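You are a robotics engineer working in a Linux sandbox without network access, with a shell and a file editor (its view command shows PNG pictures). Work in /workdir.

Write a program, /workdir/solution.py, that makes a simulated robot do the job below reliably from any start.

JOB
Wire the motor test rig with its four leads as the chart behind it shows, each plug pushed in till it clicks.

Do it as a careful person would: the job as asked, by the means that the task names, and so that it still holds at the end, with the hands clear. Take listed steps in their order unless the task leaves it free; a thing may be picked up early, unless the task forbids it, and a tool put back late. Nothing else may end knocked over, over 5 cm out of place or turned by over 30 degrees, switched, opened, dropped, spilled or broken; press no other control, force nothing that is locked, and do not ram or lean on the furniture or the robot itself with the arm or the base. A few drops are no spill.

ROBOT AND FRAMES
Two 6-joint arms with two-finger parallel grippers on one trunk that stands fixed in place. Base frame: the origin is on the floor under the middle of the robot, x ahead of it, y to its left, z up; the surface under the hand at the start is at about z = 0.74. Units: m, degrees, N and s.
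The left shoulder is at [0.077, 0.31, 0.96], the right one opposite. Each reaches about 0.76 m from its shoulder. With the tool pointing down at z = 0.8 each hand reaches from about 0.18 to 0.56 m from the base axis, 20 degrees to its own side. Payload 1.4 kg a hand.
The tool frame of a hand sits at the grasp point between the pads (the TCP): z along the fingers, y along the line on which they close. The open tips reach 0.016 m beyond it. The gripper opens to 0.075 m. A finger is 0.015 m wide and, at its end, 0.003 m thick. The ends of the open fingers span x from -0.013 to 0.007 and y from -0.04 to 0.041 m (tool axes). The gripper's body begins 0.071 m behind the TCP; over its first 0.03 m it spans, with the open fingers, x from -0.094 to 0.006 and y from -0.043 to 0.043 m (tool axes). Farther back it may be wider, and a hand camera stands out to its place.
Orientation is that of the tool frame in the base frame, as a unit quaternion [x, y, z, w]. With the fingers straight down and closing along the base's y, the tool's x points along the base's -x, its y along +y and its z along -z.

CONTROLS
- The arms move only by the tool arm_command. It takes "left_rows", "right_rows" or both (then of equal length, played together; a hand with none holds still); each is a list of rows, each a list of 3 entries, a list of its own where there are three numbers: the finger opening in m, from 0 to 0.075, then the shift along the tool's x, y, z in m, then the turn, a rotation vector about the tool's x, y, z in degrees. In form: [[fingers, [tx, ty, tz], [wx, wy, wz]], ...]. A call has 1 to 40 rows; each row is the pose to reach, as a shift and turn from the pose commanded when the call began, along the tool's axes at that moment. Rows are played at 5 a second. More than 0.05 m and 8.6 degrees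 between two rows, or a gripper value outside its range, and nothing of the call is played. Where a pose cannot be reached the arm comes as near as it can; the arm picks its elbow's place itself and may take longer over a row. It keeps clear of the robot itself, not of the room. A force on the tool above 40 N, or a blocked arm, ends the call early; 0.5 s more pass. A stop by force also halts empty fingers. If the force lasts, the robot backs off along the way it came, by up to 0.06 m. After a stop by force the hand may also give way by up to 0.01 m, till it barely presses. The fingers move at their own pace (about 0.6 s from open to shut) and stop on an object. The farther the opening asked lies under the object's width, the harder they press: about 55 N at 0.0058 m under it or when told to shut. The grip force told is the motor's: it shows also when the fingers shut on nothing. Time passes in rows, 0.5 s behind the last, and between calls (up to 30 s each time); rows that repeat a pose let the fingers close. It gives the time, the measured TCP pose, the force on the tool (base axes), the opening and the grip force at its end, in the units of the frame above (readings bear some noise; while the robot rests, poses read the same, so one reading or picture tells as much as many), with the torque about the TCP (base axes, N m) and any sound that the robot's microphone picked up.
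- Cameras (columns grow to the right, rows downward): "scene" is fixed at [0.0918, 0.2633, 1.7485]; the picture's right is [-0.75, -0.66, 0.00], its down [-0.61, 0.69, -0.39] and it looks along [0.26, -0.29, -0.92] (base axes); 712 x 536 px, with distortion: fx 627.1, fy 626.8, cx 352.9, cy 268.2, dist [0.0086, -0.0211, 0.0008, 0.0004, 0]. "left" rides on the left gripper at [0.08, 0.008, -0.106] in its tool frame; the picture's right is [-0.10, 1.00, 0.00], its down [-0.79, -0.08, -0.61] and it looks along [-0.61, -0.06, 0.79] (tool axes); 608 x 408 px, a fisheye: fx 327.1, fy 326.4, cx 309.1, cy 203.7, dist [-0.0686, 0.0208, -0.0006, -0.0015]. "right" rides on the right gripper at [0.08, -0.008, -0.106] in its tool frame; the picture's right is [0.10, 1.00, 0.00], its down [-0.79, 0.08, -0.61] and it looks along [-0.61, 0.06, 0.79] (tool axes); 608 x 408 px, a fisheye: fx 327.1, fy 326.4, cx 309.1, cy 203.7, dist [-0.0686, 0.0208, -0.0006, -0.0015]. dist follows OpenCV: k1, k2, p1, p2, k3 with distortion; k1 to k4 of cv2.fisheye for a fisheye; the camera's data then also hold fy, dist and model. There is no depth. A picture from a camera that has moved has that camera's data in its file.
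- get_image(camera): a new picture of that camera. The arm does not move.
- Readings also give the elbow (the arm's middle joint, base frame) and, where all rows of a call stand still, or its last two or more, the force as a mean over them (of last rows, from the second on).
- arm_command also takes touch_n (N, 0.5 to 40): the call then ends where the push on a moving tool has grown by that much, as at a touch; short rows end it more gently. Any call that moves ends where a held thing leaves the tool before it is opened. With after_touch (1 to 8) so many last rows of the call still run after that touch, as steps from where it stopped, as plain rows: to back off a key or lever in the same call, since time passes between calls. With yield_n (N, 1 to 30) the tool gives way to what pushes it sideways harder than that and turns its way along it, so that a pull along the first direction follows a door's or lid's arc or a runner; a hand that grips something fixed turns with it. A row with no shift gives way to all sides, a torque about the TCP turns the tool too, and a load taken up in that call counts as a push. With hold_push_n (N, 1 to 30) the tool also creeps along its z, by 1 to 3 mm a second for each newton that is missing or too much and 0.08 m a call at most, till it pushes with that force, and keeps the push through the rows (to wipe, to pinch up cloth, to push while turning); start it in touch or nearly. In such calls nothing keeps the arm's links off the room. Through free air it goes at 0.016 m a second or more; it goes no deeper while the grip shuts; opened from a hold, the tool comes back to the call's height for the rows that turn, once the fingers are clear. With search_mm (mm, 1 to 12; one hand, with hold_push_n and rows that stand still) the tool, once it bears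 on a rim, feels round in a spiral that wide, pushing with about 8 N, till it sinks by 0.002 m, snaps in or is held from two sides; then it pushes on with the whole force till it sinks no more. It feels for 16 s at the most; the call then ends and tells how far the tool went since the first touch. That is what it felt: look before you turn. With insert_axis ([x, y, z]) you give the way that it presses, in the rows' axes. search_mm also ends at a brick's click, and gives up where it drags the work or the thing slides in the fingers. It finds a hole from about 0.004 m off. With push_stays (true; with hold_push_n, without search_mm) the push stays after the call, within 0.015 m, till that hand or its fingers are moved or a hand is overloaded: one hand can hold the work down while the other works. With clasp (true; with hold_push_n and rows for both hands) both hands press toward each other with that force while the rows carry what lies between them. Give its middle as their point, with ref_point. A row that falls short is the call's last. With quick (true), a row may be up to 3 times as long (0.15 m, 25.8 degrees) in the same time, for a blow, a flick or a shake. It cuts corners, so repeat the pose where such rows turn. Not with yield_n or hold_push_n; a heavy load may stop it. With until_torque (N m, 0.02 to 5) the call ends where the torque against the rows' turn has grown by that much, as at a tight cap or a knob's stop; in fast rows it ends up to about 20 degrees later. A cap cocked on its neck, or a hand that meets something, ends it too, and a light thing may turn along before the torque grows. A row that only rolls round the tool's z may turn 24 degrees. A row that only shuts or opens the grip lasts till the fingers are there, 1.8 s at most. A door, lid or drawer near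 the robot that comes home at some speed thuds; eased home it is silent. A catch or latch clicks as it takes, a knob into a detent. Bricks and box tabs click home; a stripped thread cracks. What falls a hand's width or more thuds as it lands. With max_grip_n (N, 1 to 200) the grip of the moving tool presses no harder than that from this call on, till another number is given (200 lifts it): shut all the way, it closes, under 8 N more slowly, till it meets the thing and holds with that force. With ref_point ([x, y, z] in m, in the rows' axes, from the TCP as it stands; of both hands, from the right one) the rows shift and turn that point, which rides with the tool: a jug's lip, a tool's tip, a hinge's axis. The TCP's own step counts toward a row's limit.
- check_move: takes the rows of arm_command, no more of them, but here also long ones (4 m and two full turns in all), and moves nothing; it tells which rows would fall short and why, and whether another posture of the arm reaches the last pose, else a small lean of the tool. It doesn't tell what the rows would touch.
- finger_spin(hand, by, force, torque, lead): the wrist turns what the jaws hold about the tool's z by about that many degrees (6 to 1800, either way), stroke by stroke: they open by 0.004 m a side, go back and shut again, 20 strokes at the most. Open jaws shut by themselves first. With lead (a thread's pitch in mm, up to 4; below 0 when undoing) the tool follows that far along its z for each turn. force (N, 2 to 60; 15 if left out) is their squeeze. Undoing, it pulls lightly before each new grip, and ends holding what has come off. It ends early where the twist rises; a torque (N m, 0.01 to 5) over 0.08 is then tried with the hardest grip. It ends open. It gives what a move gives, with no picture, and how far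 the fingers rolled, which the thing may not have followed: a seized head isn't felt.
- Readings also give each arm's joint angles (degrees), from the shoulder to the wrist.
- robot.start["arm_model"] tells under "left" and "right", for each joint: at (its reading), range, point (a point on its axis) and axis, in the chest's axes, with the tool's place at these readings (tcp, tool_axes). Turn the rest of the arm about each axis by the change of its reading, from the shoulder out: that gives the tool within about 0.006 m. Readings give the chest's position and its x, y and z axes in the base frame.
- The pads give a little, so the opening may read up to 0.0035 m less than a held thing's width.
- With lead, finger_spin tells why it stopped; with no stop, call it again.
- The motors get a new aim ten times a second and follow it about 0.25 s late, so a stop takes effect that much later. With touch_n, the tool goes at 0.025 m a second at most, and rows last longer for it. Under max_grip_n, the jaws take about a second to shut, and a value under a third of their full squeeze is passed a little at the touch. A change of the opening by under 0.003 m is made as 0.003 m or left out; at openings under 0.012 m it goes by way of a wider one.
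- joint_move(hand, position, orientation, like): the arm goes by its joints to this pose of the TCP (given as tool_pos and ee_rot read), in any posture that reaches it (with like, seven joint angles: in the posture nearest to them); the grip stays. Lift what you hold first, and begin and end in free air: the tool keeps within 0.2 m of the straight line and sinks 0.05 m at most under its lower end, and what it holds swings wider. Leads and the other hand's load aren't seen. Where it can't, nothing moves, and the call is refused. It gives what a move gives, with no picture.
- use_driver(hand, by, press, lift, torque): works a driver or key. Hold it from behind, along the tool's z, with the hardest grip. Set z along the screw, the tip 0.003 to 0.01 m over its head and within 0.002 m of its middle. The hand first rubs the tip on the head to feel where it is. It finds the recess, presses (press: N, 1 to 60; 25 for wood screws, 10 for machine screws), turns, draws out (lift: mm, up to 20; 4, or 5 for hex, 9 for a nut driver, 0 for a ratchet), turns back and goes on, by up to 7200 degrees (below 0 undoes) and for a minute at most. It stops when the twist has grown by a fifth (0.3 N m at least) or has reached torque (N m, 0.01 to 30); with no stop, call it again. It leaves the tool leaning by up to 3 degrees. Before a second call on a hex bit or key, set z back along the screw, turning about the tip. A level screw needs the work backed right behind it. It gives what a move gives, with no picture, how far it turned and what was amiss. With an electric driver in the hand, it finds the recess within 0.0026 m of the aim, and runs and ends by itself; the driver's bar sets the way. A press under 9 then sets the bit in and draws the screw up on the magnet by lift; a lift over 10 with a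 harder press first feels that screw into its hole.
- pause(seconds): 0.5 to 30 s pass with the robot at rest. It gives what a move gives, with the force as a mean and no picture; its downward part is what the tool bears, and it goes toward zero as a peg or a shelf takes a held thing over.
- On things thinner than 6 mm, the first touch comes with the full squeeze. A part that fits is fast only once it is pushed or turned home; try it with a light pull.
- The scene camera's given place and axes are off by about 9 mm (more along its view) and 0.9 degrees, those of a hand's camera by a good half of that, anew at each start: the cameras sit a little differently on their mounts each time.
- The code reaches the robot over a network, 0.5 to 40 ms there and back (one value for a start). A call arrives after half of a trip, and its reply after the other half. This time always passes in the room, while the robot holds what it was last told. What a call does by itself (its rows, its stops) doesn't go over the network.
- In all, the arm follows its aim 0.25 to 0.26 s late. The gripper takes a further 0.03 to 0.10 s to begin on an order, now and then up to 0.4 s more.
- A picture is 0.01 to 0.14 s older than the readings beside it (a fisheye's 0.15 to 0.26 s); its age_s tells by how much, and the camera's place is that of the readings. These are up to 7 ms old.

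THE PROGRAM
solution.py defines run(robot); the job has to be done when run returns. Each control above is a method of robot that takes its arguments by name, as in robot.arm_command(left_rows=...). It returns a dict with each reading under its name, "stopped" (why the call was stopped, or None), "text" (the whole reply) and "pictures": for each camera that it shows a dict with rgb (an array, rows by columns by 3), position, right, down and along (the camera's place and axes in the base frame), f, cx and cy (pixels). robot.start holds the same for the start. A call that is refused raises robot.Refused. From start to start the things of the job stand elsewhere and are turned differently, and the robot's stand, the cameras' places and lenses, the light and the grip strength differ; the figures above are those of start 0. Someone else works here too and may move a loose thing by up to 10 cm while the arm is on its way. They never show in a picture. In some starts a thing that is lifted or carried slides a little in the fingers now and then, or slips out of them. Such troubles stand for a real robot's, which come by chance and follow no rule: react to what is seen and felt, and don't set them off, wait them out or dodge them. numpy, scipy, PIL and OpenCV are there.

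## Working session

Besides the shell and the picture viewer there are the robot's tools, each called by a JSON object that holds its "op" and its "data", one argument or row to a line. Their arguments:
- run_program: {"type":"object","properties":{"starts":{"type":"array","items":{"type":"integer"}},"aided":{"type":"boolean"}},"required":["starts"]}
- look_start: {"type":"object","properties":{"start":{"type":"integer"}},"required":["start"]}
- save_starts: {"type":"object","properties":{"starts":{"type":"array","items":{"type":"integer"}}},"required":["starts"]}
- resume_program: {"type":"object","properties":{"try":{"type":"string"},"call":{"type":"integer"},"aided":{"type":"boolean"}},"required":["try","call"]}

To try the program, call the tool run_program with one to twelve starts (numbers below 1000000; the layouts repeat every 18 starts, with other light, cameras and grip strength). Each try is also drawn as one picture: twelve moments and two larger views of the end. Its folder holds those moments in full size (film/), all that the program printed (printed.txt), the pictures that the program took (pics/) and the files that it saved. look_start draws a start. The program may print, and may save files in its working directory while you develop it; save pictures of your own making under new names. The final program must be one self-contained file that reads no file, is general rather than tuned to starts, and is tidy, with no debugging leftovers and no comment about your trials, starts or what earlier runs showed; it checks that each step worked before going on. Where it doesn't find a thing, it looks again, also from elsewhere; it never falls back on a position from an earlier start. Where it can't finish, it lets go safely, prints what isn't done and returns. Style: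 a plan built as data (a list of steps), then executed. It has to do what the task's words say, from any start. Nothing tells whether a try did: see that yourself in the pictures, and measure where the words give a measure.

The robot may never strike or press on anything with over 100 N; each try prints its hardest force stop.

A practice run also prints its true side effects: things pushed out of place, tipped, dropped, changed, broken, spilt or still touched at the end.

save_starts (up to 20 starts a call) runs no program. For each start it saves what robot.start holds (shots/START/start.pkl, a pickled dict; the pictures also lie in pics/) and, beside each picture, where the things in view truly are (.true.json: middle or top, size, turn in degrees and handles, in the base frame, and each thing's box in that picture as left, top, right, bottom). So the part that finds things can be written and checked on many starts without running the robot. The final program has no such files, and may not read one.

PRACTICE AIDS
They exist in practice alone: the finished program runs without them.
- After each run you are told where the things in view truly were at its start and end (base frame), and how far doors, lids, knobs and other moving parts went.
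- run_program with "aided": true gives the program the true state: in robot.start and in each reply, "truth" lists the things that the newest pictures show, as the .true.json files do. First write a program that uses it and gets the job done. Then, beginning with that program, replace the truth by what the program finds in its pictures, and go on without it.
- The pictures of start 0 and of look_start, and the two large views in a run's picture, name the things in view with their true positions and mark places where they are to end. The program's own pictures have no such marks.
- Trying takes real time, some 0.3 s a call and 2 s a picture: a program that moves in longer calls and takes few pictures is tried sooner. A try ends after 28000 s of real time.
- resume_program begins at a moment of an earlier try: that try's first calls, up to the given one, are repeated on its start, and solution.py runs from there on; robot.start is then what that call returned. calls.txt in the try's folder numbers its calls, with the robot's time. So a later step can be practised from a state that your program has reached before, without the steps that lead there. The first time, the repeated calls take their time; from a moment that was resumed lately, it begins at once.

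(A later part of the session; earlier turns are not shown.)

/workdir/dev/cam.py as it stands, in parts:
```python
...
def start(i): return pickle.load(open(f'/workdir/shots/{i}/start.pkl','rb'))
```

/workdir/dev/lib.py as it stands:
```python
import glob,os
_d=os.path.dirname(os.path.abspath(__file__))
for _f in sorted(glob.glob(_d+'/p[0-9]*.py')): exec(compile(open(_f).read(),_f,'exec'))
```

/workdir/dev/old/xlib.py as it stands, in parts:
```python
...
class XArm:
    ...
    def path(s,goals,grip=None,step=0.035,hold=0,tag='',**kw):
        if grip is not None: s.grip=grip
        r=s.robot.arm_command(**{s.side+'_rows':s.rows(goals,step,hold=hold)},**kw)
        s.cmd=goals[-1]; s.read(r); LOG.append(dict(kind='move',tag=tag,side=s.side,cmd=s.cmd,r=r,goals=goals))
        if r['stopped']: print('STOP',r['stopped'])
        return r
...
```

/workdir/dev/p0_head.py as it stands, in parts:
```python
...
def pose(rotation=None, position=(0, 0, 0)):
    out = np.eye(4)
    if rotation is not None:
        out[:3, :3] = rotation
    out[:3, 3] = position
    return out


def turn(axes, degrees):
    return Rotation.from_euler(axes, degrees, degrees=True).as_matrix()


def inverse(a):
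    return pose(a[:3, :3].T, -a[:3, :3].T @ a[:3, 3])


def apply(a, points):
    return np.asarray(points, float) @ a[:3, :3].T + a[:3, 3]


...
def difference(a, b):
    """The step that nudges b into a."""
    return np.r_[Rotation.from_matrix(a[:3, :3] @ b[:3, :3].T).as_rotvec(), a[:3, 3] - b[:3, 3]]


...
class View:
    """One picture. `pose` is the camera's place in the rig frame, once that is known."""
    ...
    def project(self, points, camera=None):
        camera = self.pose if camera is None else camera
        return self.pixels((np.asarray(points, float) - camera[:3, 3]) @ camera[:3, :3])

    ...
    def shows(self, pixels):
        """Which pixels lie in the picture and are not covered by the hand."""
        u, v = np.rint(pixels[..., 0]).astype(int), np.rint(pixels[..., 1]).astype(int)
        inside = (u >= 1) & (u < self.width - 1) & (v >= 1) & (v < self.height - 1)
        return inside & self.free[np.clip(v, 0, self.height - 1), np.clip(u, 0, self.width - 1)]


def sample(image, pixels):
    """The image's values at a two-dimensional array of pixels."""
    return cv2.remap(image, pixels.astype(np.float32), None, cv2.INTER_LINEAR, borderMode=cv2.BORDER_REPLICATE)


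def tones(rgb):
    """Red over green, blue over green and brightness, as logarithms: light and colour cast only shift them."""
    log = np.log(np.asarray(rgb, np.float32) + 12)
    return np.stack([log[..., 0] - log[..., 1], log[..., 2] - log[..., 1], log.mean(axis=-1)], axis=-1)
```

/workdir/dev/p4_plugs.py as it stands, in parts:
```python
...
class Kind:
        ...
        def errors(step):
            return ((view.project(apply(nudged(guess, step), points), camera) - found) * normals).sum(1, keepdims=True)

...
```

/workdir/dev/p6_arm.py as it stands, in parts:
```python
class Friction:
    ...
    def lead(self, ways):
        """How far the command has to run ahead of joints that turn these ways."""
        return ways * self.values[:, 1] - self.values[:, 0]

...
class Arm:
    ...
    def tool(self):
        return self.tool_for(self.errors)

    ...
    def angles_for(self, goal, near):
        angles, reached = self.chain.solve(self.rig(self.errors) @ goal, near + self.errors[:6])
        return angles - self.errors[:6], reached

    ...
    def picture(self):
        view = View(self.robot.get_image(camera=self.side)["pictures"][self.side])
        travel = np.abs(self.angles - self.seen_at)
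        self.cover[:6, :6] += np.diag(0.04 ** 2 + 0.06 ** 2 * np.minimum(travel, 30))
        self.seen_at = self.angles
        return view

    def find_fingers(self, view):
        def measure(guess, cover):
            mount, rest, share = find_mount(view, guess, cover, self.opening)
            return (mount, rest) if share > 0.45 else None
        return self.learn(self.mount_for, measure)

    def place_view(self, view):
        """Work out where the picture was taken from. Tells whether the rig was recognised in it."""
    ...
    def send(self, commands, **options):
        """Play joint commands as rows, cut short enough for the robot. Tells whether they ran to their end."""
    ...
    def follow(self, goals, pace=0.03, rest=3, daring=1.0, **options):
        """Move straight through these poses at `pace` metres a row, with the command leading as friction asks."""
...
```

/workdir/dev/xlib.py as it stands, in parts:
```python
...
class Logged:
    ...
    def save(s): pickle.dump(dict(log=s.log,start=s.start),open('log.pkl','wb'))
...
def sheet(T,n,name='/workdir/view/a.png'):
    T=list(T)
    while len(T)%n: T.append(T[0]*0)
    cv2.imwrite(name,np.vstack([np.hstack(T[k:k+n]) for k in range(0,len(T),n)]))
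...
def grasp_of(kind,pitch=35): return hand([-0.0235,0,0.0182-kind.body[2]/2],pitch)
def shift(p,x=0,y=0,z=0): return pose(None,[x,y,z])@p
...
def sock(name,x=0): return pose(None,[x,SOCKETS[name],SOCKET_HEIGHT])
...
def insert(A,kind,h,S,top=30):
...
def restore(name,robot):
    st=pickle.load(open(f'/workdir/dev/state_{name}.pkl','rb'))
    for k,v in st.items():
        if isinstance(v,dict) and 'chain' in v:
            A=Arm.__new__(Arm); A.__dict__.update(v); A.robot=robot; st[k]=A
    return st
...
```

```bash
cd /workdir; head -5 runs/013_start0/printed.txt; tail -13 runs/013_start0/calls.txt; python - <<'E'
import pickle
D=pickle.load(open('runs/013_start0/log.pkl','rb'))
for e in D['log']:
    if e['name']=='arm_command': print(len(e['kw']['right_rows']),e['r']['time'],e['r'].get('heard'))
E
```

```text
12 66.7 [-9.8 -3.9  1.2] [] [-0.57  1.9   0.73] [-10.4  -0.8   0.9] (array([-6. , -1. ,  1.3]), -89.0, 90)
16 69.9 [-9.8 -3.   1.4] [] [-0.14  2.73  0.7 ] [-9.8 -0.8  0.8] (array([-5. , -1. ,  1.3]), -89.0, 90)
20 73.6 [-9.6 -3.   0.9] [] [-0.16  3.56  0.79] [-9.  -0.9  0.7] (array([-5. , -1. ,  1.3]), -89.0, 90)
22 77.4 [-4.5 -1.2  2.4] ['heard: snap'] [0.02 3.12 0.44] [-4.5 -0.6  0.6] (array([-0. ,  0. ,  1.3]), -89.0, 91)
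24 81.7 [-10.4  -3.4   5.1] [] [-0.17  3.31  0.37] [-4.3 -0.7  0.5] (array([-0. ,  0. ,  1.3]), -89.0, 90)
47 64.0 s get_image
48 66.7 s arm_command
49 66.7 s get_image
50 69.9 s arm_command
51 69.9 s get_image
52 73.6 s arm_command
53 73.6 s get_image
54 77.4 s arm_command
55 77.4 s get_image
56 81.7 s arm_command
57 81.7 s get_image
58 84.7 s arm_command
59 84.7 s get_image
11 66.7 None
13 69.9 None
15 73.6 None
16 77.4 snap
18 81.7 None
18 84.7 None
```

```bash
cd /workdir/dev; cat > t24.py <<'E'
from xlib import *
import json
for s in (0,1,3,7):
    st=pickle.load(open(f'../shots/{s}/start.pkl','rb'))
    class R: start=st
    org={0:(0.49,-0.024),1:(0.49,-0.074),3:(0.54,0.076),7:(0.54,-0.024)}[s]
    print('start',s,st['chest position'],np.round(st['arm_model']['left']['point'][0],3))
    for side in('left','right'):
        A=Arm(R,side); A.errors[9:11]=np.array(org)-BENCH[:2]
        for pitch in (35,45):
            out=[]
            for S in SOCKETS:
                q,ok=A.angles_for(sock(S)@grasp_of(RED,pitch),A.angles)
                out.append(f'{q[2]:4.0f}/{q[4]:3.0f}' if ok else '   --   ')
            print(side,pitch,*out)
for s in range(18):
    st=pickle.load(open(f'../shots/{s}/start.pkl','rb')); print(s,st['chest position'],np.round(st['arm_model']['left']['point'][0],3),np.round(st['arm_model']['right']['point'][0],3),st['left_tool_pos'],st['right_tool_pos'])
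E
python t24.py
```

```text
start 0 [0.0001, -0.0001, 0.96] [ 0.06   0.3   -0.041]
left 35  120/100  111/106  101/110   89/112   74/114   53/116    --       --   
left 45  130/104  121/111  111/116  100/119   86/122   68/124   42/125    --   
right 35    --      50/116   75/114   89/112  101/109  110/106  117/103  123/ 97
right 45    --      66/124   86/122  100/119  111/116  120/112  127/107  134/ 99
start 1 [0.0, -0.0, 0.9602] [ 0.06   0.3   -0.041]
left 35  114/104  102/109   89/112   75/114   53/116    --       --       --   
left 45  125/109  113/115  100/119   87/121   68/124   42/125    --       --   
right 35   30/117   72/114   89/112  100/110  110/106  117/103  122/ 99  125/ 92
right 45   54/125   84/122  100/119  110/116  120/112  127/107  132/102  136/ 93
start 3 [0.0001, -0.0001, 0.96] [ 0.06   0.3   -0.041]
left 35  112/ 91  108/ 97  103/102   96/105   86/108   73/110   56/112    --   
left 45  123/ 92  120/100  114/105  107/110   98/114   87/117   72/119   35/122
right 35    --       --       --      21/114   59/112   76/110   87/108  100/103
right 45    --       --       --      53/121   75/119   88/116   99/113  111/107
start 7 [0.0001, -0.0002, 0.96] [ 0.06   0.3   -0.041]
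left 35  106/ 99   97/104   87/108   75/110   56/112    --       --       --   
left 45  118/102  109/109   99/113   88/116   72/119   52/121    --       --   
right 35    --       --      57/112   74/110   87/108   96/105  103/101  110/ 96
right 45    --      48/122   73/119   87/117   99/113  108/109  114/105  121/ 98
0 [0.0001, -0.0001, 0.96] [ 0.06   0.3   -0.041] [ 0.06  -0.3   -0.041] [0.2741, 0.4457, 0.9813] [0.2952, -0.1515, 1.0252]
1 [0.0, -0.0, 0.9602] [ 0.06   0.3   -0.041] [ 0.06  -0.3   -0.041] [0.2891, 0.4156, 0.9837] [0.3088, -0.2476, 0.9848]
2 [0.0001, -0.0001, 0.9599] [ 0.06   0.3   -0.041] [ 0.06  -0.3   -0.041] [0.2602, 0.0745, 0.9873] [0.318, -0.234, 1.0212]
3 [0.0001, -0.0001, 0.96] [ 0.06   0.3   -0.041] [ 0.06  -0.3   -0.041] [0.2325, 0.4949, 0.9821] [0.264, -0.056, 0.9861]
4 [0.0002, -0.0002, 0.9601] [ 0.06   0.3   -0.041] [ 0.06  -0.3   -0.041] [0.2606, 0.0854, 0.9855] [0.288, -0.1675, 0.9855]
5 [0.0, -0.0001, 0.96] [ 0.06   0.3   -0.041] [ 0.06  -0.3   -0.041] [0.3078, 0.1378, 0.9846] [0.3298, -0.2153, 0.985]
6 [-0.0, 0.0002, 0.96] [ 0.06   0.3   -0.041] [ 0.06  -0.3   -0.041] [0.2609, 0.0805, 1.017] [0.2977, -0.1471, 0.9855]
7 [0.0001, -0.0002, 0.96] [ 0.06   0.3   -0.041] [ 0.06  -0.3   -0.041] [0.2729, 0.4458, 0.9843] [0.3347, -0.2075, 0.9853]
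8 [0.0001, 0.0001, 0.9599] [ 0.06   0.3   -0.041] [ 0.06  -0.3   -0.041] [0.2743, 0.4445, 0.9839] [0.3316, -0.213, 0.9851]
9 [0.0003, 0.0002, 0.9601] [ 0.06   0.3   -0.041] [ 0.06  -0.3   -0.041] [0.2578, 0.0926, 1.0245] [0.2895, -0.1619, 0.9851]
10 [-0.0002, 0.0, 0.9598] [ 0.06   0.3   -0.041] [ 0.06  -0.3   -0.041] [0.2749, 0.4446, 0.9826] [0.2955, -0.1524, 1.0102]
11 [0.0, -0.0001, 0.9599] [ 0.06   0.3   -0.041] [ 0.06  -0.3   -0.041] [0.2568, 0.0972, 1.012] [0.2994, -0.1417, 0.9854]
12 [-0.0, -0.0, 0.9599] [ 0.06   0.3   -0.041] [ 0.06  -0.3   -0.041] [0.2735, 0.4462, 0.9827] [0.3014, -0.1396, 0.9856]
13 [0.0001, 0.0001, 0.9599] [ 0.06   0.3   -0.041] [ 0.06  -0.3   -0.041] [0.3148, 0.1064, 0.9854] [0.3032, -0.1346, 0.9855]
14 [0.0, 0.0001, 0.9602] [ 0.06   0.3   -0.041] [ 0.06  -0.3   -0.041] [0.2634, 0.0742, 1.0068] [0.3087, -0.1225, 0.9858]
15 [-0.0, 0.0002, 0.9599] [ 0.06   0.3   -0.041] [ 0.06  -0.3   -0.041] [0.2639, 0.0601, 0.9873] [0.3, -0.1438, 1.015]
16 [-0.0, 0.0001, 0.9599] [ 0.06   0.3   -0.041] [ 0.06  -0.3   -0.041] [0.2922, 0.1639, 0.9849] [0.2624, -0.0809, 0.9844]
17 [0.0001, 0.0001, 0.9602] [ 0.06   0.3   -0.041] [ 0.06  -0.3   -0.041] [0.2638, 0.0632, 1.0155] [0.2801, -0.1809, 1.0277]
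```

```bash
cd /workdir/dev; cat > t25.py <<'E'
from xlib import *
out={}
for s in range(18):
    st=pickle.load(open(f'../shots/{s}/start.pkl','rb'))
    class R:
        start=st
        get_image=staticmethod(lambda camera:st)
    for side in('left','right'):
        t=time.time(); A=Arm(R,side); v=A.picture(); f=A.find_fingers(v); ok=A.place_view(v)
        print(s,side,f,ok,len(v.marks),A.rig(A.errors)[:3,3].round(3),round(time.time()-t,1))
        out[s,side]=(v.pose,v.free,ok)
pickle.dump(out,open('startviews.pkl','wb'))
E
python t25.py; python - <<'E'
import json,glob
for s in range(18):
    T={}
    for f in glob.glob(f'/workdir/shots/{s}/pics/*.true.json'):
        d=json.load(open(f)); d=d if isinstance(d,list) else d.get('things',d)
        for t in d: T[t['name'],tuple(t['centre'])]=t
    print(s,[(k[1][:2],t['yaw']) for k,t in T.items() if k[0]=='arm board'],sorted(set(k[0] for k in T))if s<1 else len(T))
E
```

```text
0 left True True 6 [ 0.508 -0.016  0.741] 0.1
0 right True True 10 [ 0.488 -0.026  0.74 ] 0.1
1 left True True 9 [ 0.492 -0.072  0.741] 0.5
1 right True True 8 [ 0.485 -0.069  0.74 ] 0.5
2 left True True 9 [ 0.493 -0.067  0.74 ] 0.5
2 right True True 11 [ 0.494 -0.077  0.74 ] 0.5
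3 left True True 4 [0.542 0.072 0.739] 0.4
3 right True True 5 [0.529 0.089 0.74 ] 0.5
4 left True True 4 [ 0.483 -0.028  0.74 ] 0.5
4 right True True 7 [ 0.488 -0.027  0.74 ] 0.5
5 left True True 12 [ 0.501 -0.023  0.741] 0.5
5 right True True 11 [ 0.482 -0.024  0.739] 0.1
6 left True True 9 [ 0.488 -0.016  0.739] 0.5
6 right True True 7 [ 0.492 -0.03   0.739] 0.5
7 left True True 5 [ 0.529 -0.024  0.74 ] 0.5
7 right True True 7 [ 0.547 -0.031  0.742] 0.5
8 left True True 11 [ 0.484 -0.023  0.74 ] 0.5
8 right True True 10 [ 0.488 -0.019  0.741] 0.5
9 left True True 8 [ 0.478 -0.023  0.738] 0.1
9 right True True 8 [ 0.491 -0.022  0.74 ] 0.5
10 left True True 10 [ 0.484 -0.025  0.74 ] 0.5
10 right True True 7 [ 0.561 -0.023  0.751] 0.1
11 left True True 9 [ 0.497 -0.023  0.741] 0.5
11 right True True 10 [ 0.494 -0.027  0.74 ] 0.5
12 left True True 10 [ 0.49  -0.022  0.74 ] 0.5
12 right True True 12 [ 0.493 -0.026  0.74 ] 0.5
13 left True True 11 [ 0.502 -0.021  0.741] 0.5
13 right True True 13 [ 0.493 -0.025  0.74 ] 0.5
14 left True True 6 [ 0.485 -0.023  0.74 ] 0.1
14 right True True 11 [ 0.489 -0.023  0.74 ] 0.1
15 left True True 8 [ 0.489 -0.023  0.74 ] 0.1
15 right True True 11 [ 0.497 -0.021  0.741] 0.5
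16 left True True 6 [0.53  0.075 0.739] 0.5
16 right True True 5 [0.531 0.079 0.739] 0.5
17 left True True 12 [ 0.481 -0.019  0.739] 0.5
17 right True True 8 [ 0.489 -0.023  0.74 ] 0.1
0 [((0.397, -0.425), -90.0)] ['arm board', 'black lead', 'black lead plug', 'blue lead', 'blue lead plug', 'blue motor arm', 'orange motor arm', 'red lead', 'red lead plug']
1 [((0.397, -0.475), -90.0)] 16
2 [((0.397, -0.475), -90.0)] 16
3 [((0.447, -0.325), -90.0)] 16
4 [((0.397, -0.425), -90.0)] 16
5 [((0.397, -0.425), -90.0)] 16
6 [((0.397, -0.425), -90.0)] 16
7 [((0.447, -0.425), -90.0)] 16
8 [((0.397, -0.425), -90.0)] 16
9 [((0.397, -0.425), -90.0)] 16
10 [((0.397, -0.425), -90.0)] 16
11 [((0.397, -0.425), -90.0)] 16
12 [((0.397, -0.425), -90.0)] 16
13 [((0.397, -0.425), -90.0)] 16
14 [((0.397, -0.425), -90.0)] 16
15 [((0.397, -0.425), -90.0)] 16
16 [((0.447, -0.325), -90.0)] 16
17 [((0.397, -0.425), -90.0)] 16
```

```bash
cd /workdir/dev; cat > t26.py <<'E'
from xlib import *
V=pickle.load(open('startviews.pkl','rb'))
xs=np.arange(0.02,-0.34,-0.001); ys=np.arange(0.34,-0.36,-0.001)
G=np.stack(np.broadcast_arrays(xs[:,None],ys[None],0.004),-1)
T=[]
for s in range(18):
    st=pickle.load(open(f'../shots/{s}/start.pkl','rb'))
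    im=np.zeros(G.shape,np.float32); best=np.full(G.shape[:2],9.)
    for side in('left','right'):
        v=View(st['pictures'][side]); v.pose,v.free,ok=V[s,side]
        if (s,side)==(10,'right'): continue
        px=v.project(G); d=np.where(v.shows(px),np.linalg.norm(G-v.pose[:3,3],axis=-1),9); m=d<best
        im[m]=sample(v.rgb,px)[m]; best=np.minimum(best,d)
    im=np.ascontiguousarray(im.astype(np.uint8)[...,::-1]); cv2.putText(im,str(s),(5,350),0,1,(255,255,255),2); T.append(im)
sheet(T[:9],3); sheet(T[9:],3,'/workdir/view/b.png')
E
python t26.py
```

```text
(no output)
```

View /workdir/view/a.png

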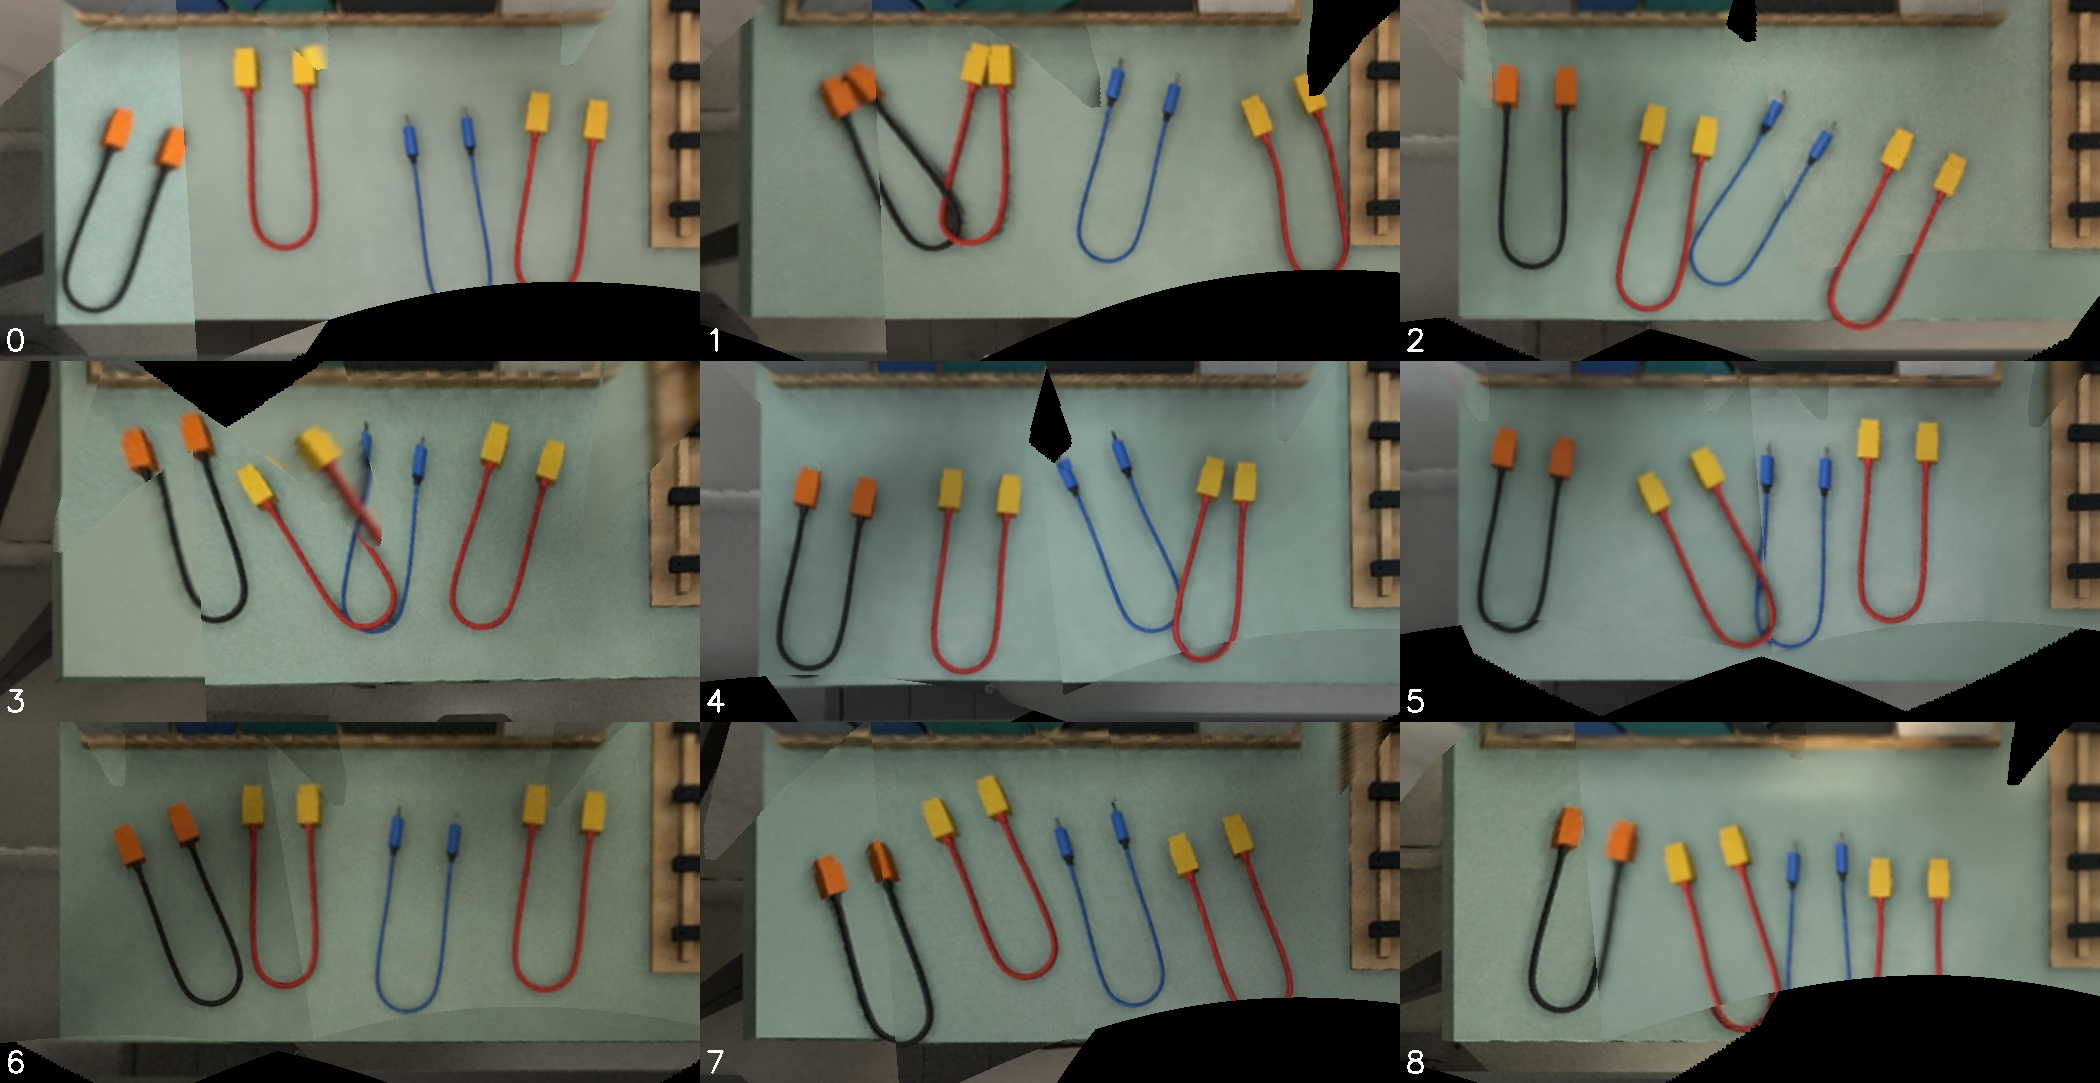

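View /workdir/view/b.png

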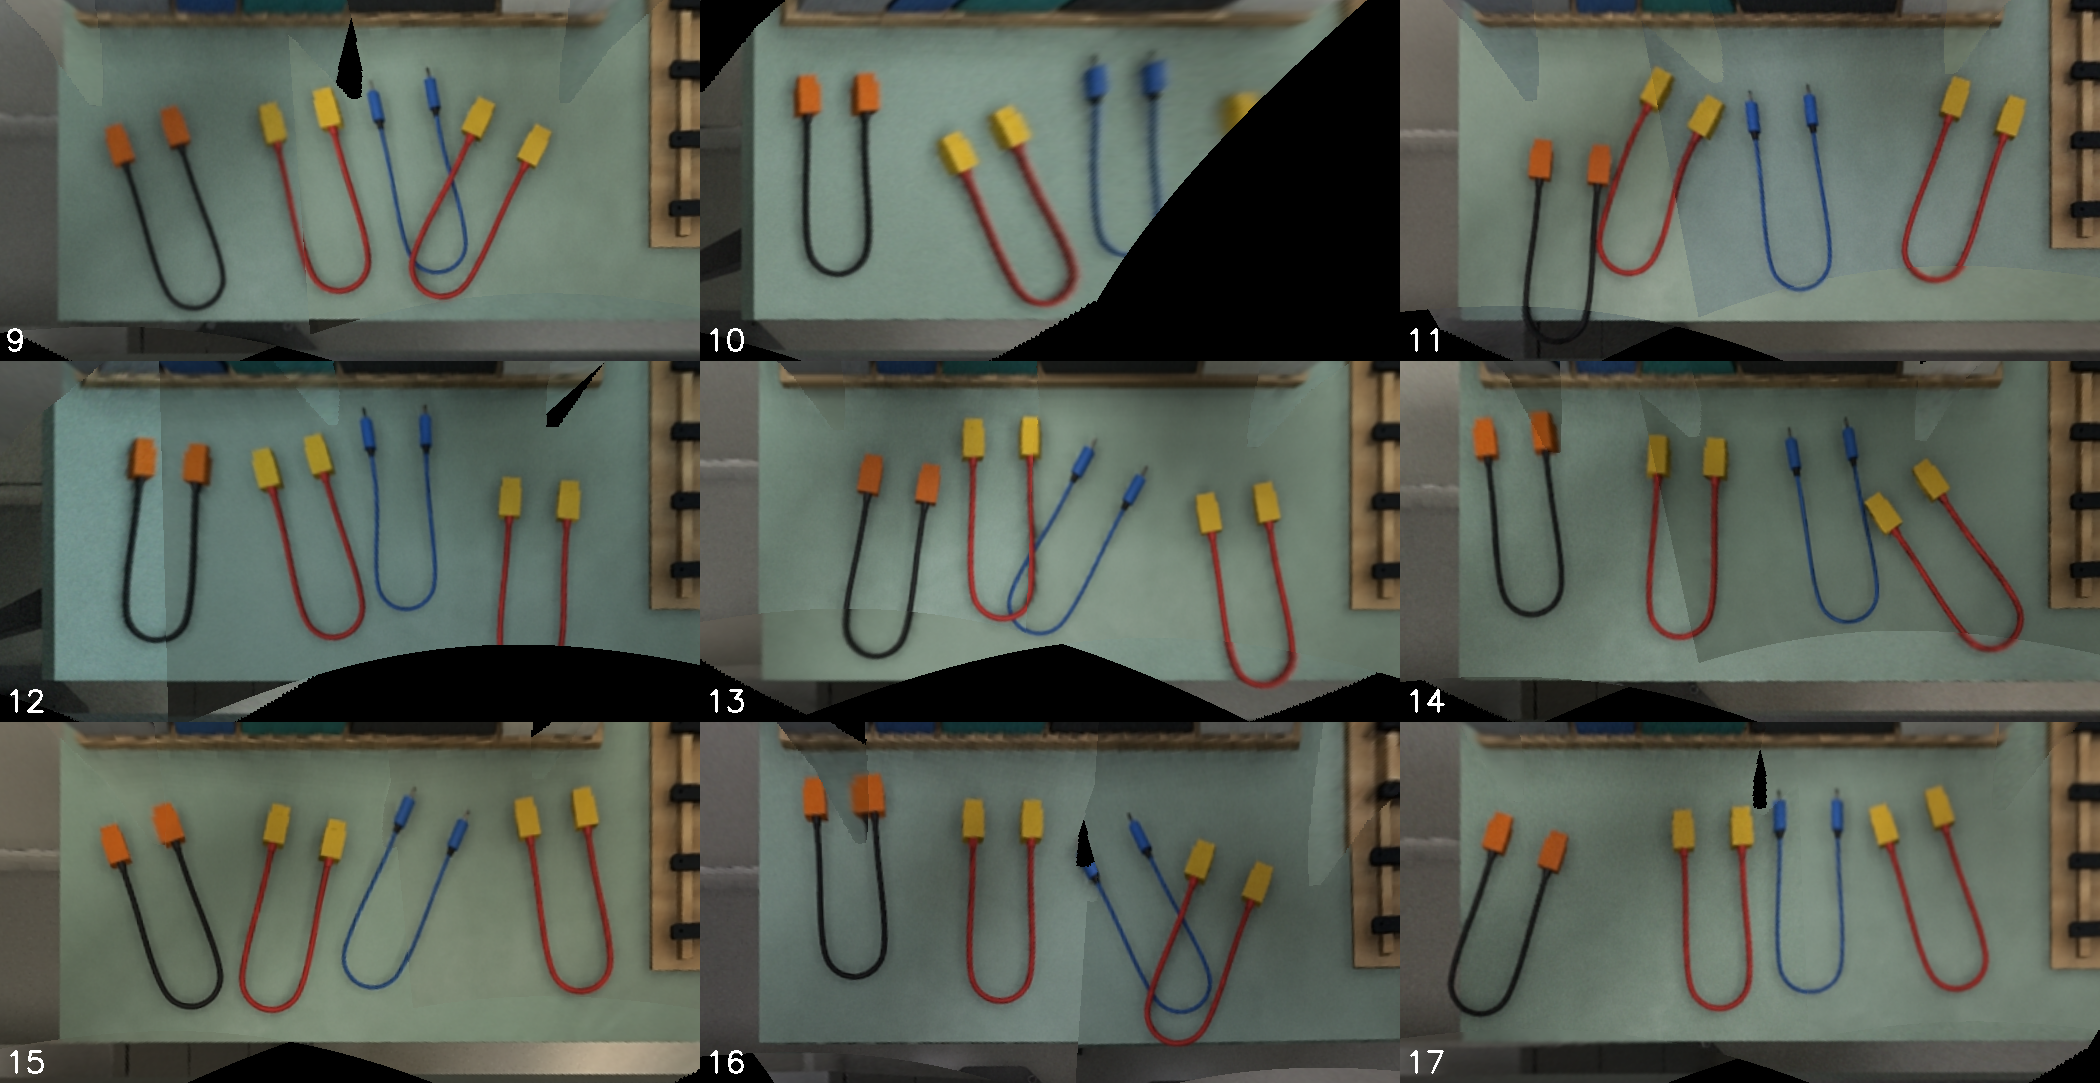

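```bash
cd /workdir/dev; cat >> xlib.py <<'E'
import json
def origin_of(s):
    s%=18; return np.array({1:(0.49,-0.074),2:(0.49,-0.074),3:(0.54,0.076),16:(0.54,0.076),7:(0.54,-0.024)}.get(s,(0.49,-0.024))+(0.74,))
def start_truth(s):
    T={}
    for f in glob.glob(f'/workdir/shots/{s}/pics/*.true.json'):
        d=json.load(open(f)); d=d if isinstance(d,list) else d.get('things',d)
        for t in d: T[t['name'],tuple(t['centre'])]=t
    return list(T.values())
E
cat > t27.py <<'E'
from xlib import *
V=pickle.load(open('startviews.pkl','rb'))
xs=np.arange(-0.02,-0.28,-0.004); ys=np.arange(0.26,-0.28,-0.004)
G=np.stack(np.broadcast_arrays(xs[:,None],ys[None],0.0),-1)
out={}
for s in range(18):
    st=pickle.load(open(f'../shots/{s}/start.pkl','rb'))
    for side in('left','right'):
        v=View(st['pictures'][side]); v.pose,v.free,ok=V[s,side]
        if (s,side)==(10,'right'): continue
        px=v.project(G); m=v.shows(px); tab=np.median(sample(v.rgb,px)[m],0)
        out.setdefault('table',[]).append((tones(tab),tones(tab)))
        gain=np.array([112,132,118])/tab
        for t in start_truth(s):
            if 'plug' in t['name']:
                p=pose(turn('z',t['yaw']+90),np.array(t['centre'])-origin_of(s))
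                for nm,pt in((t['name'],[0,0,0.002]),(t['name'][:-5],[-0.05,0,-0.002])):
                    u=v.project(apply(p,[[pt]]))
                    if v.shows(u)[0,0] and np.linalg.norm(p[:3,3]-v.pose[:3,3])<0.45:
                        patch=sample(v.rgb,u+np.mgrid[-3:4,-3:4].T).reshape(-1,3)
                        c=patch[np.argsort(np.linalg.norm(patch-tab,axis=1))[-6:]].mean(0)
                        out.setdefault(nm,[]).append((tones(c),tones(c*gain)))
for k,a in out.items():
    a=np.array(a); print(k,len(a),'raw',np.median(a[:,0],0).round(2),a[:,0].std(0).round(2),'bal',np.median(a[:,1],0).round(2),a[:,1].std(0).round(2),a[:,1].min(0).round(2),a[:,1].max(0).round(2))
E
python t27.py
```

```text
table 35 raw [-0.1  -0.1   4.86] [0.03 0.03 0.13] bal [-0.1  -0.1   4.86] [0.03 0.03 0.13] [-0.21 -0.16  4.56] [-0.05 -0.05  5.2 ]
red lead plug 68 raw [ 0.2  -1.06  4.73] [0.03 0.05 0.14] bal [ 0.16 -1.09  4.8 ] [0.01 0.05 0.08] [ 0.14 -1.18  4.56] [ 0.2  -0.94  4.93]
red lead 68 raw [ 0.92 -0.09  4.2 ] [0.06 0.04 0.18] bal [ 0.88 -0.09  4.26] [0.07 0.02 0.12] [ 0.69 -0.14  3.79] [ 1.06 -0.05  4.44]
blue lead plug 37 raw [-0.52  0.49  4.33] [0.06 0.04 0.13] bal [-0.57  0.48  4.38] [0.05 0.03 0.06] [-0.63  0.36  4.25] [-0.36  0.55  4.51]
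blue lead 40 raw [-0.35  0.34  4.47] [0.06 0.06 0.16] bal [-0.4   0.35  4.45] [0.05 0.04 0.09] [-0.48  0.22  4.2 ] [-0.29  0.4   4.59]
black lead plug 21 raw [ 0.65 -0.86  4.42] [0.02 0.09 0.1 ] bal [ 0.6  -0.88  4.47] [0.02 0.09 0.07] [ 0.58 -1.08  4.34] [ 0.64 -0.77  4.57]
black lead 21 raw [-0.04 -0.05  3.6 ] [0.11 0.04 0.19] bal [-0.08 -0.06  3.62] [0.12 0.03 0.16] [-0.15 -0.1   3.04] [ 0.45 -0.01  3.84]
```

```bash
cd /workdir/dev; cat > t28.py <<'E'
from xlib import *
st=pickle.load(open(f'../shots/0/start.pkl','rb'))
class R: start=st
A=Arm(R,'right'); A.errors[9:11]=-BENCH[:2]
t=time.time(); n=0
ys=np.arange(0.3,-0.36,-0.05)
print('     ',*[f'{y:9.2f}' for y in ys])
for pitch in (35,0):
  for x in np.arange(0.48,0.17,-0.05):
    row=[]
    for y in ys:
        ok=[]
        for yaw in range(-150,151,15):
            q,r=A.angles_for(pose(turn('z',yaw),[x,y,0.005])@grasp_of(RED,pitch),A.angles); n+=1
            lim=A.chain.limits
            if r and q[2]>25 and (q>lim[:,0]+3).all() and (q<lim[:,1]-3).all(): ok.append(yaw)
        row.append(f'{ok[0]:4d}:{ok[-1]:<4d}' if ok else '    -    ')
    print(f'{x:5.2f}',*row)
print((time.time()-t)/n)
E
python t28.py
```

```text
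           0.30      0.25      0.20      0.15      0.10      0.05      0.00     -0.05     -0.10     -0.15     -0.20     -0.25     -0.30     -0.35
 0.48     -         -       45:60     15:90    -15:105   -30:105   -45:120   -60:120   -75:120   -75:120   -75:105   -90:105   -90:90   -105:90  
 0.43     -         -       15:90      0:105   -30:120   -45:135   -60:135   -60:120   -60:120   -75:120   -75:105   -90:105   -90:90   -105:90  
 0.38     -       30:90      0:105   -15:120   -30:135   -45:135   -45:135   -60:135   -60:120   -60:120   -75:105   -75:105   -90:90   -105:75  
 0.33   60:60     30:105     0:120   -15:135   -45:150   -45:150   -45:135   -45:135   -60:120   -60:120   -60:105   -75:105   -90:90   -105:75  
 0.28   45:90     15:120     0:135   -30:150   -30:150   -30:150   -45:150   -45:135   -45:135   -45:120   -60:105   -75:90    -90:90    -90:75  
 0.23   45:105    15:135     0:150   -30:150   -30:150   -30:150   -30:150   -30:150   -30:135   -45:120   -45:105   -60:90    -75:75    -90:60  
 0.18   45:120    15:135   -15:150   -15:150   -15:150   -15:150   -15:150   -30:150   -30:150   -30:135   -30:120   -45:90    -60:60    -90:45  
 0.48     -         -         -         -         -         -      -75:150   -75:135   -90:135   -90:135   -90:120  -105:120  -105:105  -120:105 
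 0.43     -         -         -         -         -      -60:150   -75:150   -75:150   -75:135   -90:135   -90:120  -105:120  -105:105  -120:105 
 0.38     -         -         -         -      -60:150   -60:150   -60:150   -75:150   -75:135   -90:135   -90:135  -105:120  -105:105  -120:105 
 0.33     -         -         -      -45:150   -60:150   -60:150   -60:150   -75:150   -75:150   -75:135   -90:135  -105:120  -105:105  -120:105 
 0.28     -         -         -      -45:150   -45:150   -45:150   -60:150   -60:150   -75:150   -75:150   -90:135  -105:120  -105:105  -120:105 
 0.23     -         -      -45:-15   -45:150   -45:150   -45:150   -45:150   -60:150   -60:150   -75:150   -75:150   -90:135  -120:120  -135:90  
 0.18     -         -      -30:150   -30:150   -30:150   -45:150   -45:150   -45:150   -60:150   -60:150   -75:150   -90:135  -120:120  -135:90  
0.004103139317997227
```

```bash
cd /workdir; cat > solution.py <<'E'
import sys; sys.path.insert(0,'/workdir/dev')
from xlib import *
def run(robot):
    robot=Logged(robot)
    try: work(robot)
    finally: robot.save()
def tap2(A,goal,back,n,runin,rest=1):
    q=A.angles_for(goal,A.angles)[0]; q0=A.angles_for(shift(goal,x=-back),q)[0]
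    ways=np.where(q>=q0,1.,-1.); extra=np.maximum(0,runin-np.abs(q-q0)/2)
    s=q0-ways*extra
    away=np.where(s>=A.angles,1.,-1.)
    cb=[A.angles+(s-A.angles)*t+A.friction.lead(away) for t in (0.5,1,1)]
    cf=[q0+(q-q0)*t-ways*extra*max(0,1-2*t)+A.friction.lead(ways) for t in np.arange(1,n+1)/n]
    A.send(cb+cf+cf[-1:]*rest); return q,ways
def work(robot):
    st=restore('red',robot); A,h=st['A'],st['h']; kind=RED; S='DRIVER POWER'
    g=sock(S,-0.024)@inverse(h); A.follow([shift(g,x=-0.01)])
    for back,n,runin in ((0.012,6,0.5),(0.012,3,0.5),(0.012,1,0.5),(0.012,12,0.5),(0.024,6,0.5),(0.024,3,0.5),(0.006,3,0.0),(0.012,3,0),(0.012,4,1.2)):
        E=[];D=[]
        for k in range(8):
            gk=shift(g,y=0.0003*k,z=0.0002*k)
            q,ways=tap2(A,gk,back,n,runin); E.append(q-A.angles); D.append(difference(A.tool@h,gk@h)[3:]*1000)
        E=np.array(E[1:]); D=np.array(D[1:]); print(back,n,runin,E.mean(0).round(2),E.std(0).round(2),D.mean(0).round(1),D.std(0).round(2))
    L=Arm(robot,'left') if False else None
E
```

```text
(no output)
```

{"op": "resume_program", "data": {
  "try": "009_start0",
  "call": 23
}}

```text
start 0: the program ran to its end; ended at 187 s after 73 calls; force stops 0; side effects: rig meter lead a is still touched; picture: runs/014_start0/film.png
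truly, at the start (base frame, m): red lead middle [0.333, 0.035, 0.743]; red lead plug middle [0.436, 0.068, 0.745], turned -87.0 degrees; red lead plug middle [0.438, 0.01, 0.745], turned -87.0 degrees; red lead middle [0.285, -0.237, 0.743]; red lead plug middle [0.392, -0.221, 0.745], turned -97.0 degrees; red lead plug middle [0.385, -0.279, 0.745], turned -97.0 degrees; blue lead middle [0.269, -0.138, 0.743]; blue lead plug middle [0.37, -0.094, 0.746], turned -82.0 degrees; blue lead plug middle [0.379, -0.152, 0.746], turned -82.0 degrees; black lead middle [0.272, 0.209, 0.743]; black lead plug middle [0.38, 0.202, 0.745], turned -110.0 degrees; black lead plug middle [0.361, 0.147, 0.745], turned -109.0 degrees; arm board middle [0.397, -0.425, 0.748], turned -90.0 degrees; orange motor arm middle [0.3, -0.423, 0.771], turned -88.0 degrees; blue motor arm middle [0.365, -0.423, 0.771], turned -89.0 degrees; orange motor arm middle [0.429, -0.423, 0.771], turned -91.0 degrees
truly, at the end (base frame, m): red lead middle [0.333, 0.035, 0.743]; red lead plug middle [0.436, 0.068, 0.745], turned -87.0 degrees; red lead plug middle [0.438, 0.01, 0.745], turned -87.0 degrees; red lead middle [0.343, -0.134, 0.758]; red lead plug middle [0.456, -0.102, 0.784], turned -89.0 degrees; red lead plug middle [0.429, -0.212, 0.745], turned -114.0 degrees; blue lead middle [0.269, -0.138, 0.743]; blue lead plug middle [0.37, -0.094, 0.746], turned -82.0 degrees; blue lead plug middle [0.379, -0.152, 0.746], turned -82.0 degrees; black lead middle [0.272, 0.209, 0.743]; black lead plug middle [0.38, 0.202, 0.745], turned -110.0 degrees; black lead plug middle [0.361, 0.147, 0.745], turned -109.0 degrees; arm board middle [0.397, -0.425, 0.748], turned -90.0 degrees; orange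 motor arm middle [0.429, -0.423, 0.771], turned -91.0 degrees; blue motor arm middle [0.494, -0.423, 0.771], turned -92.0 degrees; blue motor arm middle [0.365, -0.423, 0.771], turned -89.0 degrees
0.012 6 0.5 [-0.02  0.35 -0.44  0.36 -0.26  0.03] [0.07 0.08 0.27 0.32 0.14 0.09] [-0.2 -0.9  1.2] [0.69 0.3  0.52]
0.012 3 0.5 [-0.02  0.33 -0.43  0.32 -0.22  0.06] [0.07 0.17 0.18 0.15 0.06 0.11] [-0.4 -0.9  1. ] [0.8  0.78 0.54]
0.012 1 0.5 [-0.05  0.4  -0.31  0.21 -0.24 -0.01] [0.16 0.15 0.19 0.26 0.19 0.13] [ 0.1 -0.4  1.9] [0.92 0.89 1.06]
0.012 12 0.5 [-0.02  0.54 -0.47  0.03 -0.09  0.02] [0.1  0.08 0.16 0.28 0.15 0.12] [-1.3 -0.9  1.7] [0.4  0.29 0.45]
0.024 6 0.5 [-0.17  0.4  -0.39  0.15 -0.41 -0.02] [0.06 0.15 0.24 0.35 0.08 0.13] [-0.7 -0.5  1.6] [0.65 0.43 0.59]
0.024 3 0.5 [-0.17  0.57 -0.65  0.49 -0.34 -0.13] [0.13 0.16 0.25 0.14 0.11 0.13] [-0.8 -0.2  2. ] [0.98 0.93 0.54]
0.006 3 0.0 [-0.09  0.59 -0.49  0.02 -0.13  0.05] [0.09 0.13 0.27 0.24 0.08 0.16] [-1.5 -0.6  1.9] [0.81 0.64 0.32]
0.012 3 0 [-0.21  0.61 -0.71  0.31 -0.36 -0.04] [0.09 0.12 0.18 0.24 0.08 0.1 ] [-1.8 -0.5  1.7] [0.5  0.77 0.46]
0.012 4 1.2 [-0.16  0.77 -0.72  0.14 -0.37 -0.12] [0.09 0.15 0.25 0.33 0.15 0.17] [-1.9 -1.   2.5] [0.36 0.39 0.61]
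```

```bash
cd /workdir; cat runs/014_start0/printed.txt
```

```text
0.012 6 0.5 [-0.02  0.35 -0.44  0.36 -0.26  0.03] [0.07 0.08 0.27 0.32 0.14 0.09] [-0.2 -0.9  1.2] [0.69 0.3  0.52]
0.012 3 0.5 [-0.02  0.33 -0.43  0.32 -0.22  0.06] [0.07 0.17 0.18 0.15 0.06 0.11] [-0.4 -0.9  1. ] [0.8  0.78 0.54]
0.012 1 0.5 [-0.05  0.4  -0.31  0.21 -0.24 -0.01] [0.16 0.15 0.19 0.26 0.19 0.13] [ 0.1 -0.4  1.9] [0.92 0.89 1.06]
0.012 12 0.5 [-0.02  0.54 -0.47  0.03 -0.09  0.02] [0.1  0.08 0.16 0.28 0.15 0.12] [-1.3 -0.9  1.7] [0.4  0.29 0.45]
0.024 6 0.5 [-0.17  0.4  -0.39  0.15 -0.41 -0.02] [0.06 0.15 0.24 0.35 0.08 0.13] [-0.7 -0.5  1.6] [0.65 0.43 0.59]
0.024 3 0.5 [-0.17  0.57 -0.65  0.49 -0.34 -0.13] [0.13 0.16 0.25 0.14 0.11 0.13] [-0.8 -0.2  2. ] [0.98 0.93 0.54]
0.006 3 0.0 [-0.09  0.59 -0.49  0.02 -0.13  0.05] [0.09 0.13 0.27 0.24 0.08 0.16] [-1.5 -0.6  1.9] [0.81 0.64 0.32]
0.012 3 0 [-0.21  0.61 -0.71  0.31 -0.36 -0.04] [0.09 0.12 0.18 0.24 0.08 0.1 ] [-1.8 -0.5  1.7] [0.5  0.77 0.46]
0.012 4 1.2 [-0.16  0.77 -0.72  0.14 -0.37 -0.12] [0.09 0.15 0.25 0.33 0.15 0.17] [-1.9 -1.   2.5] [0.36 0.39 0.61]
```

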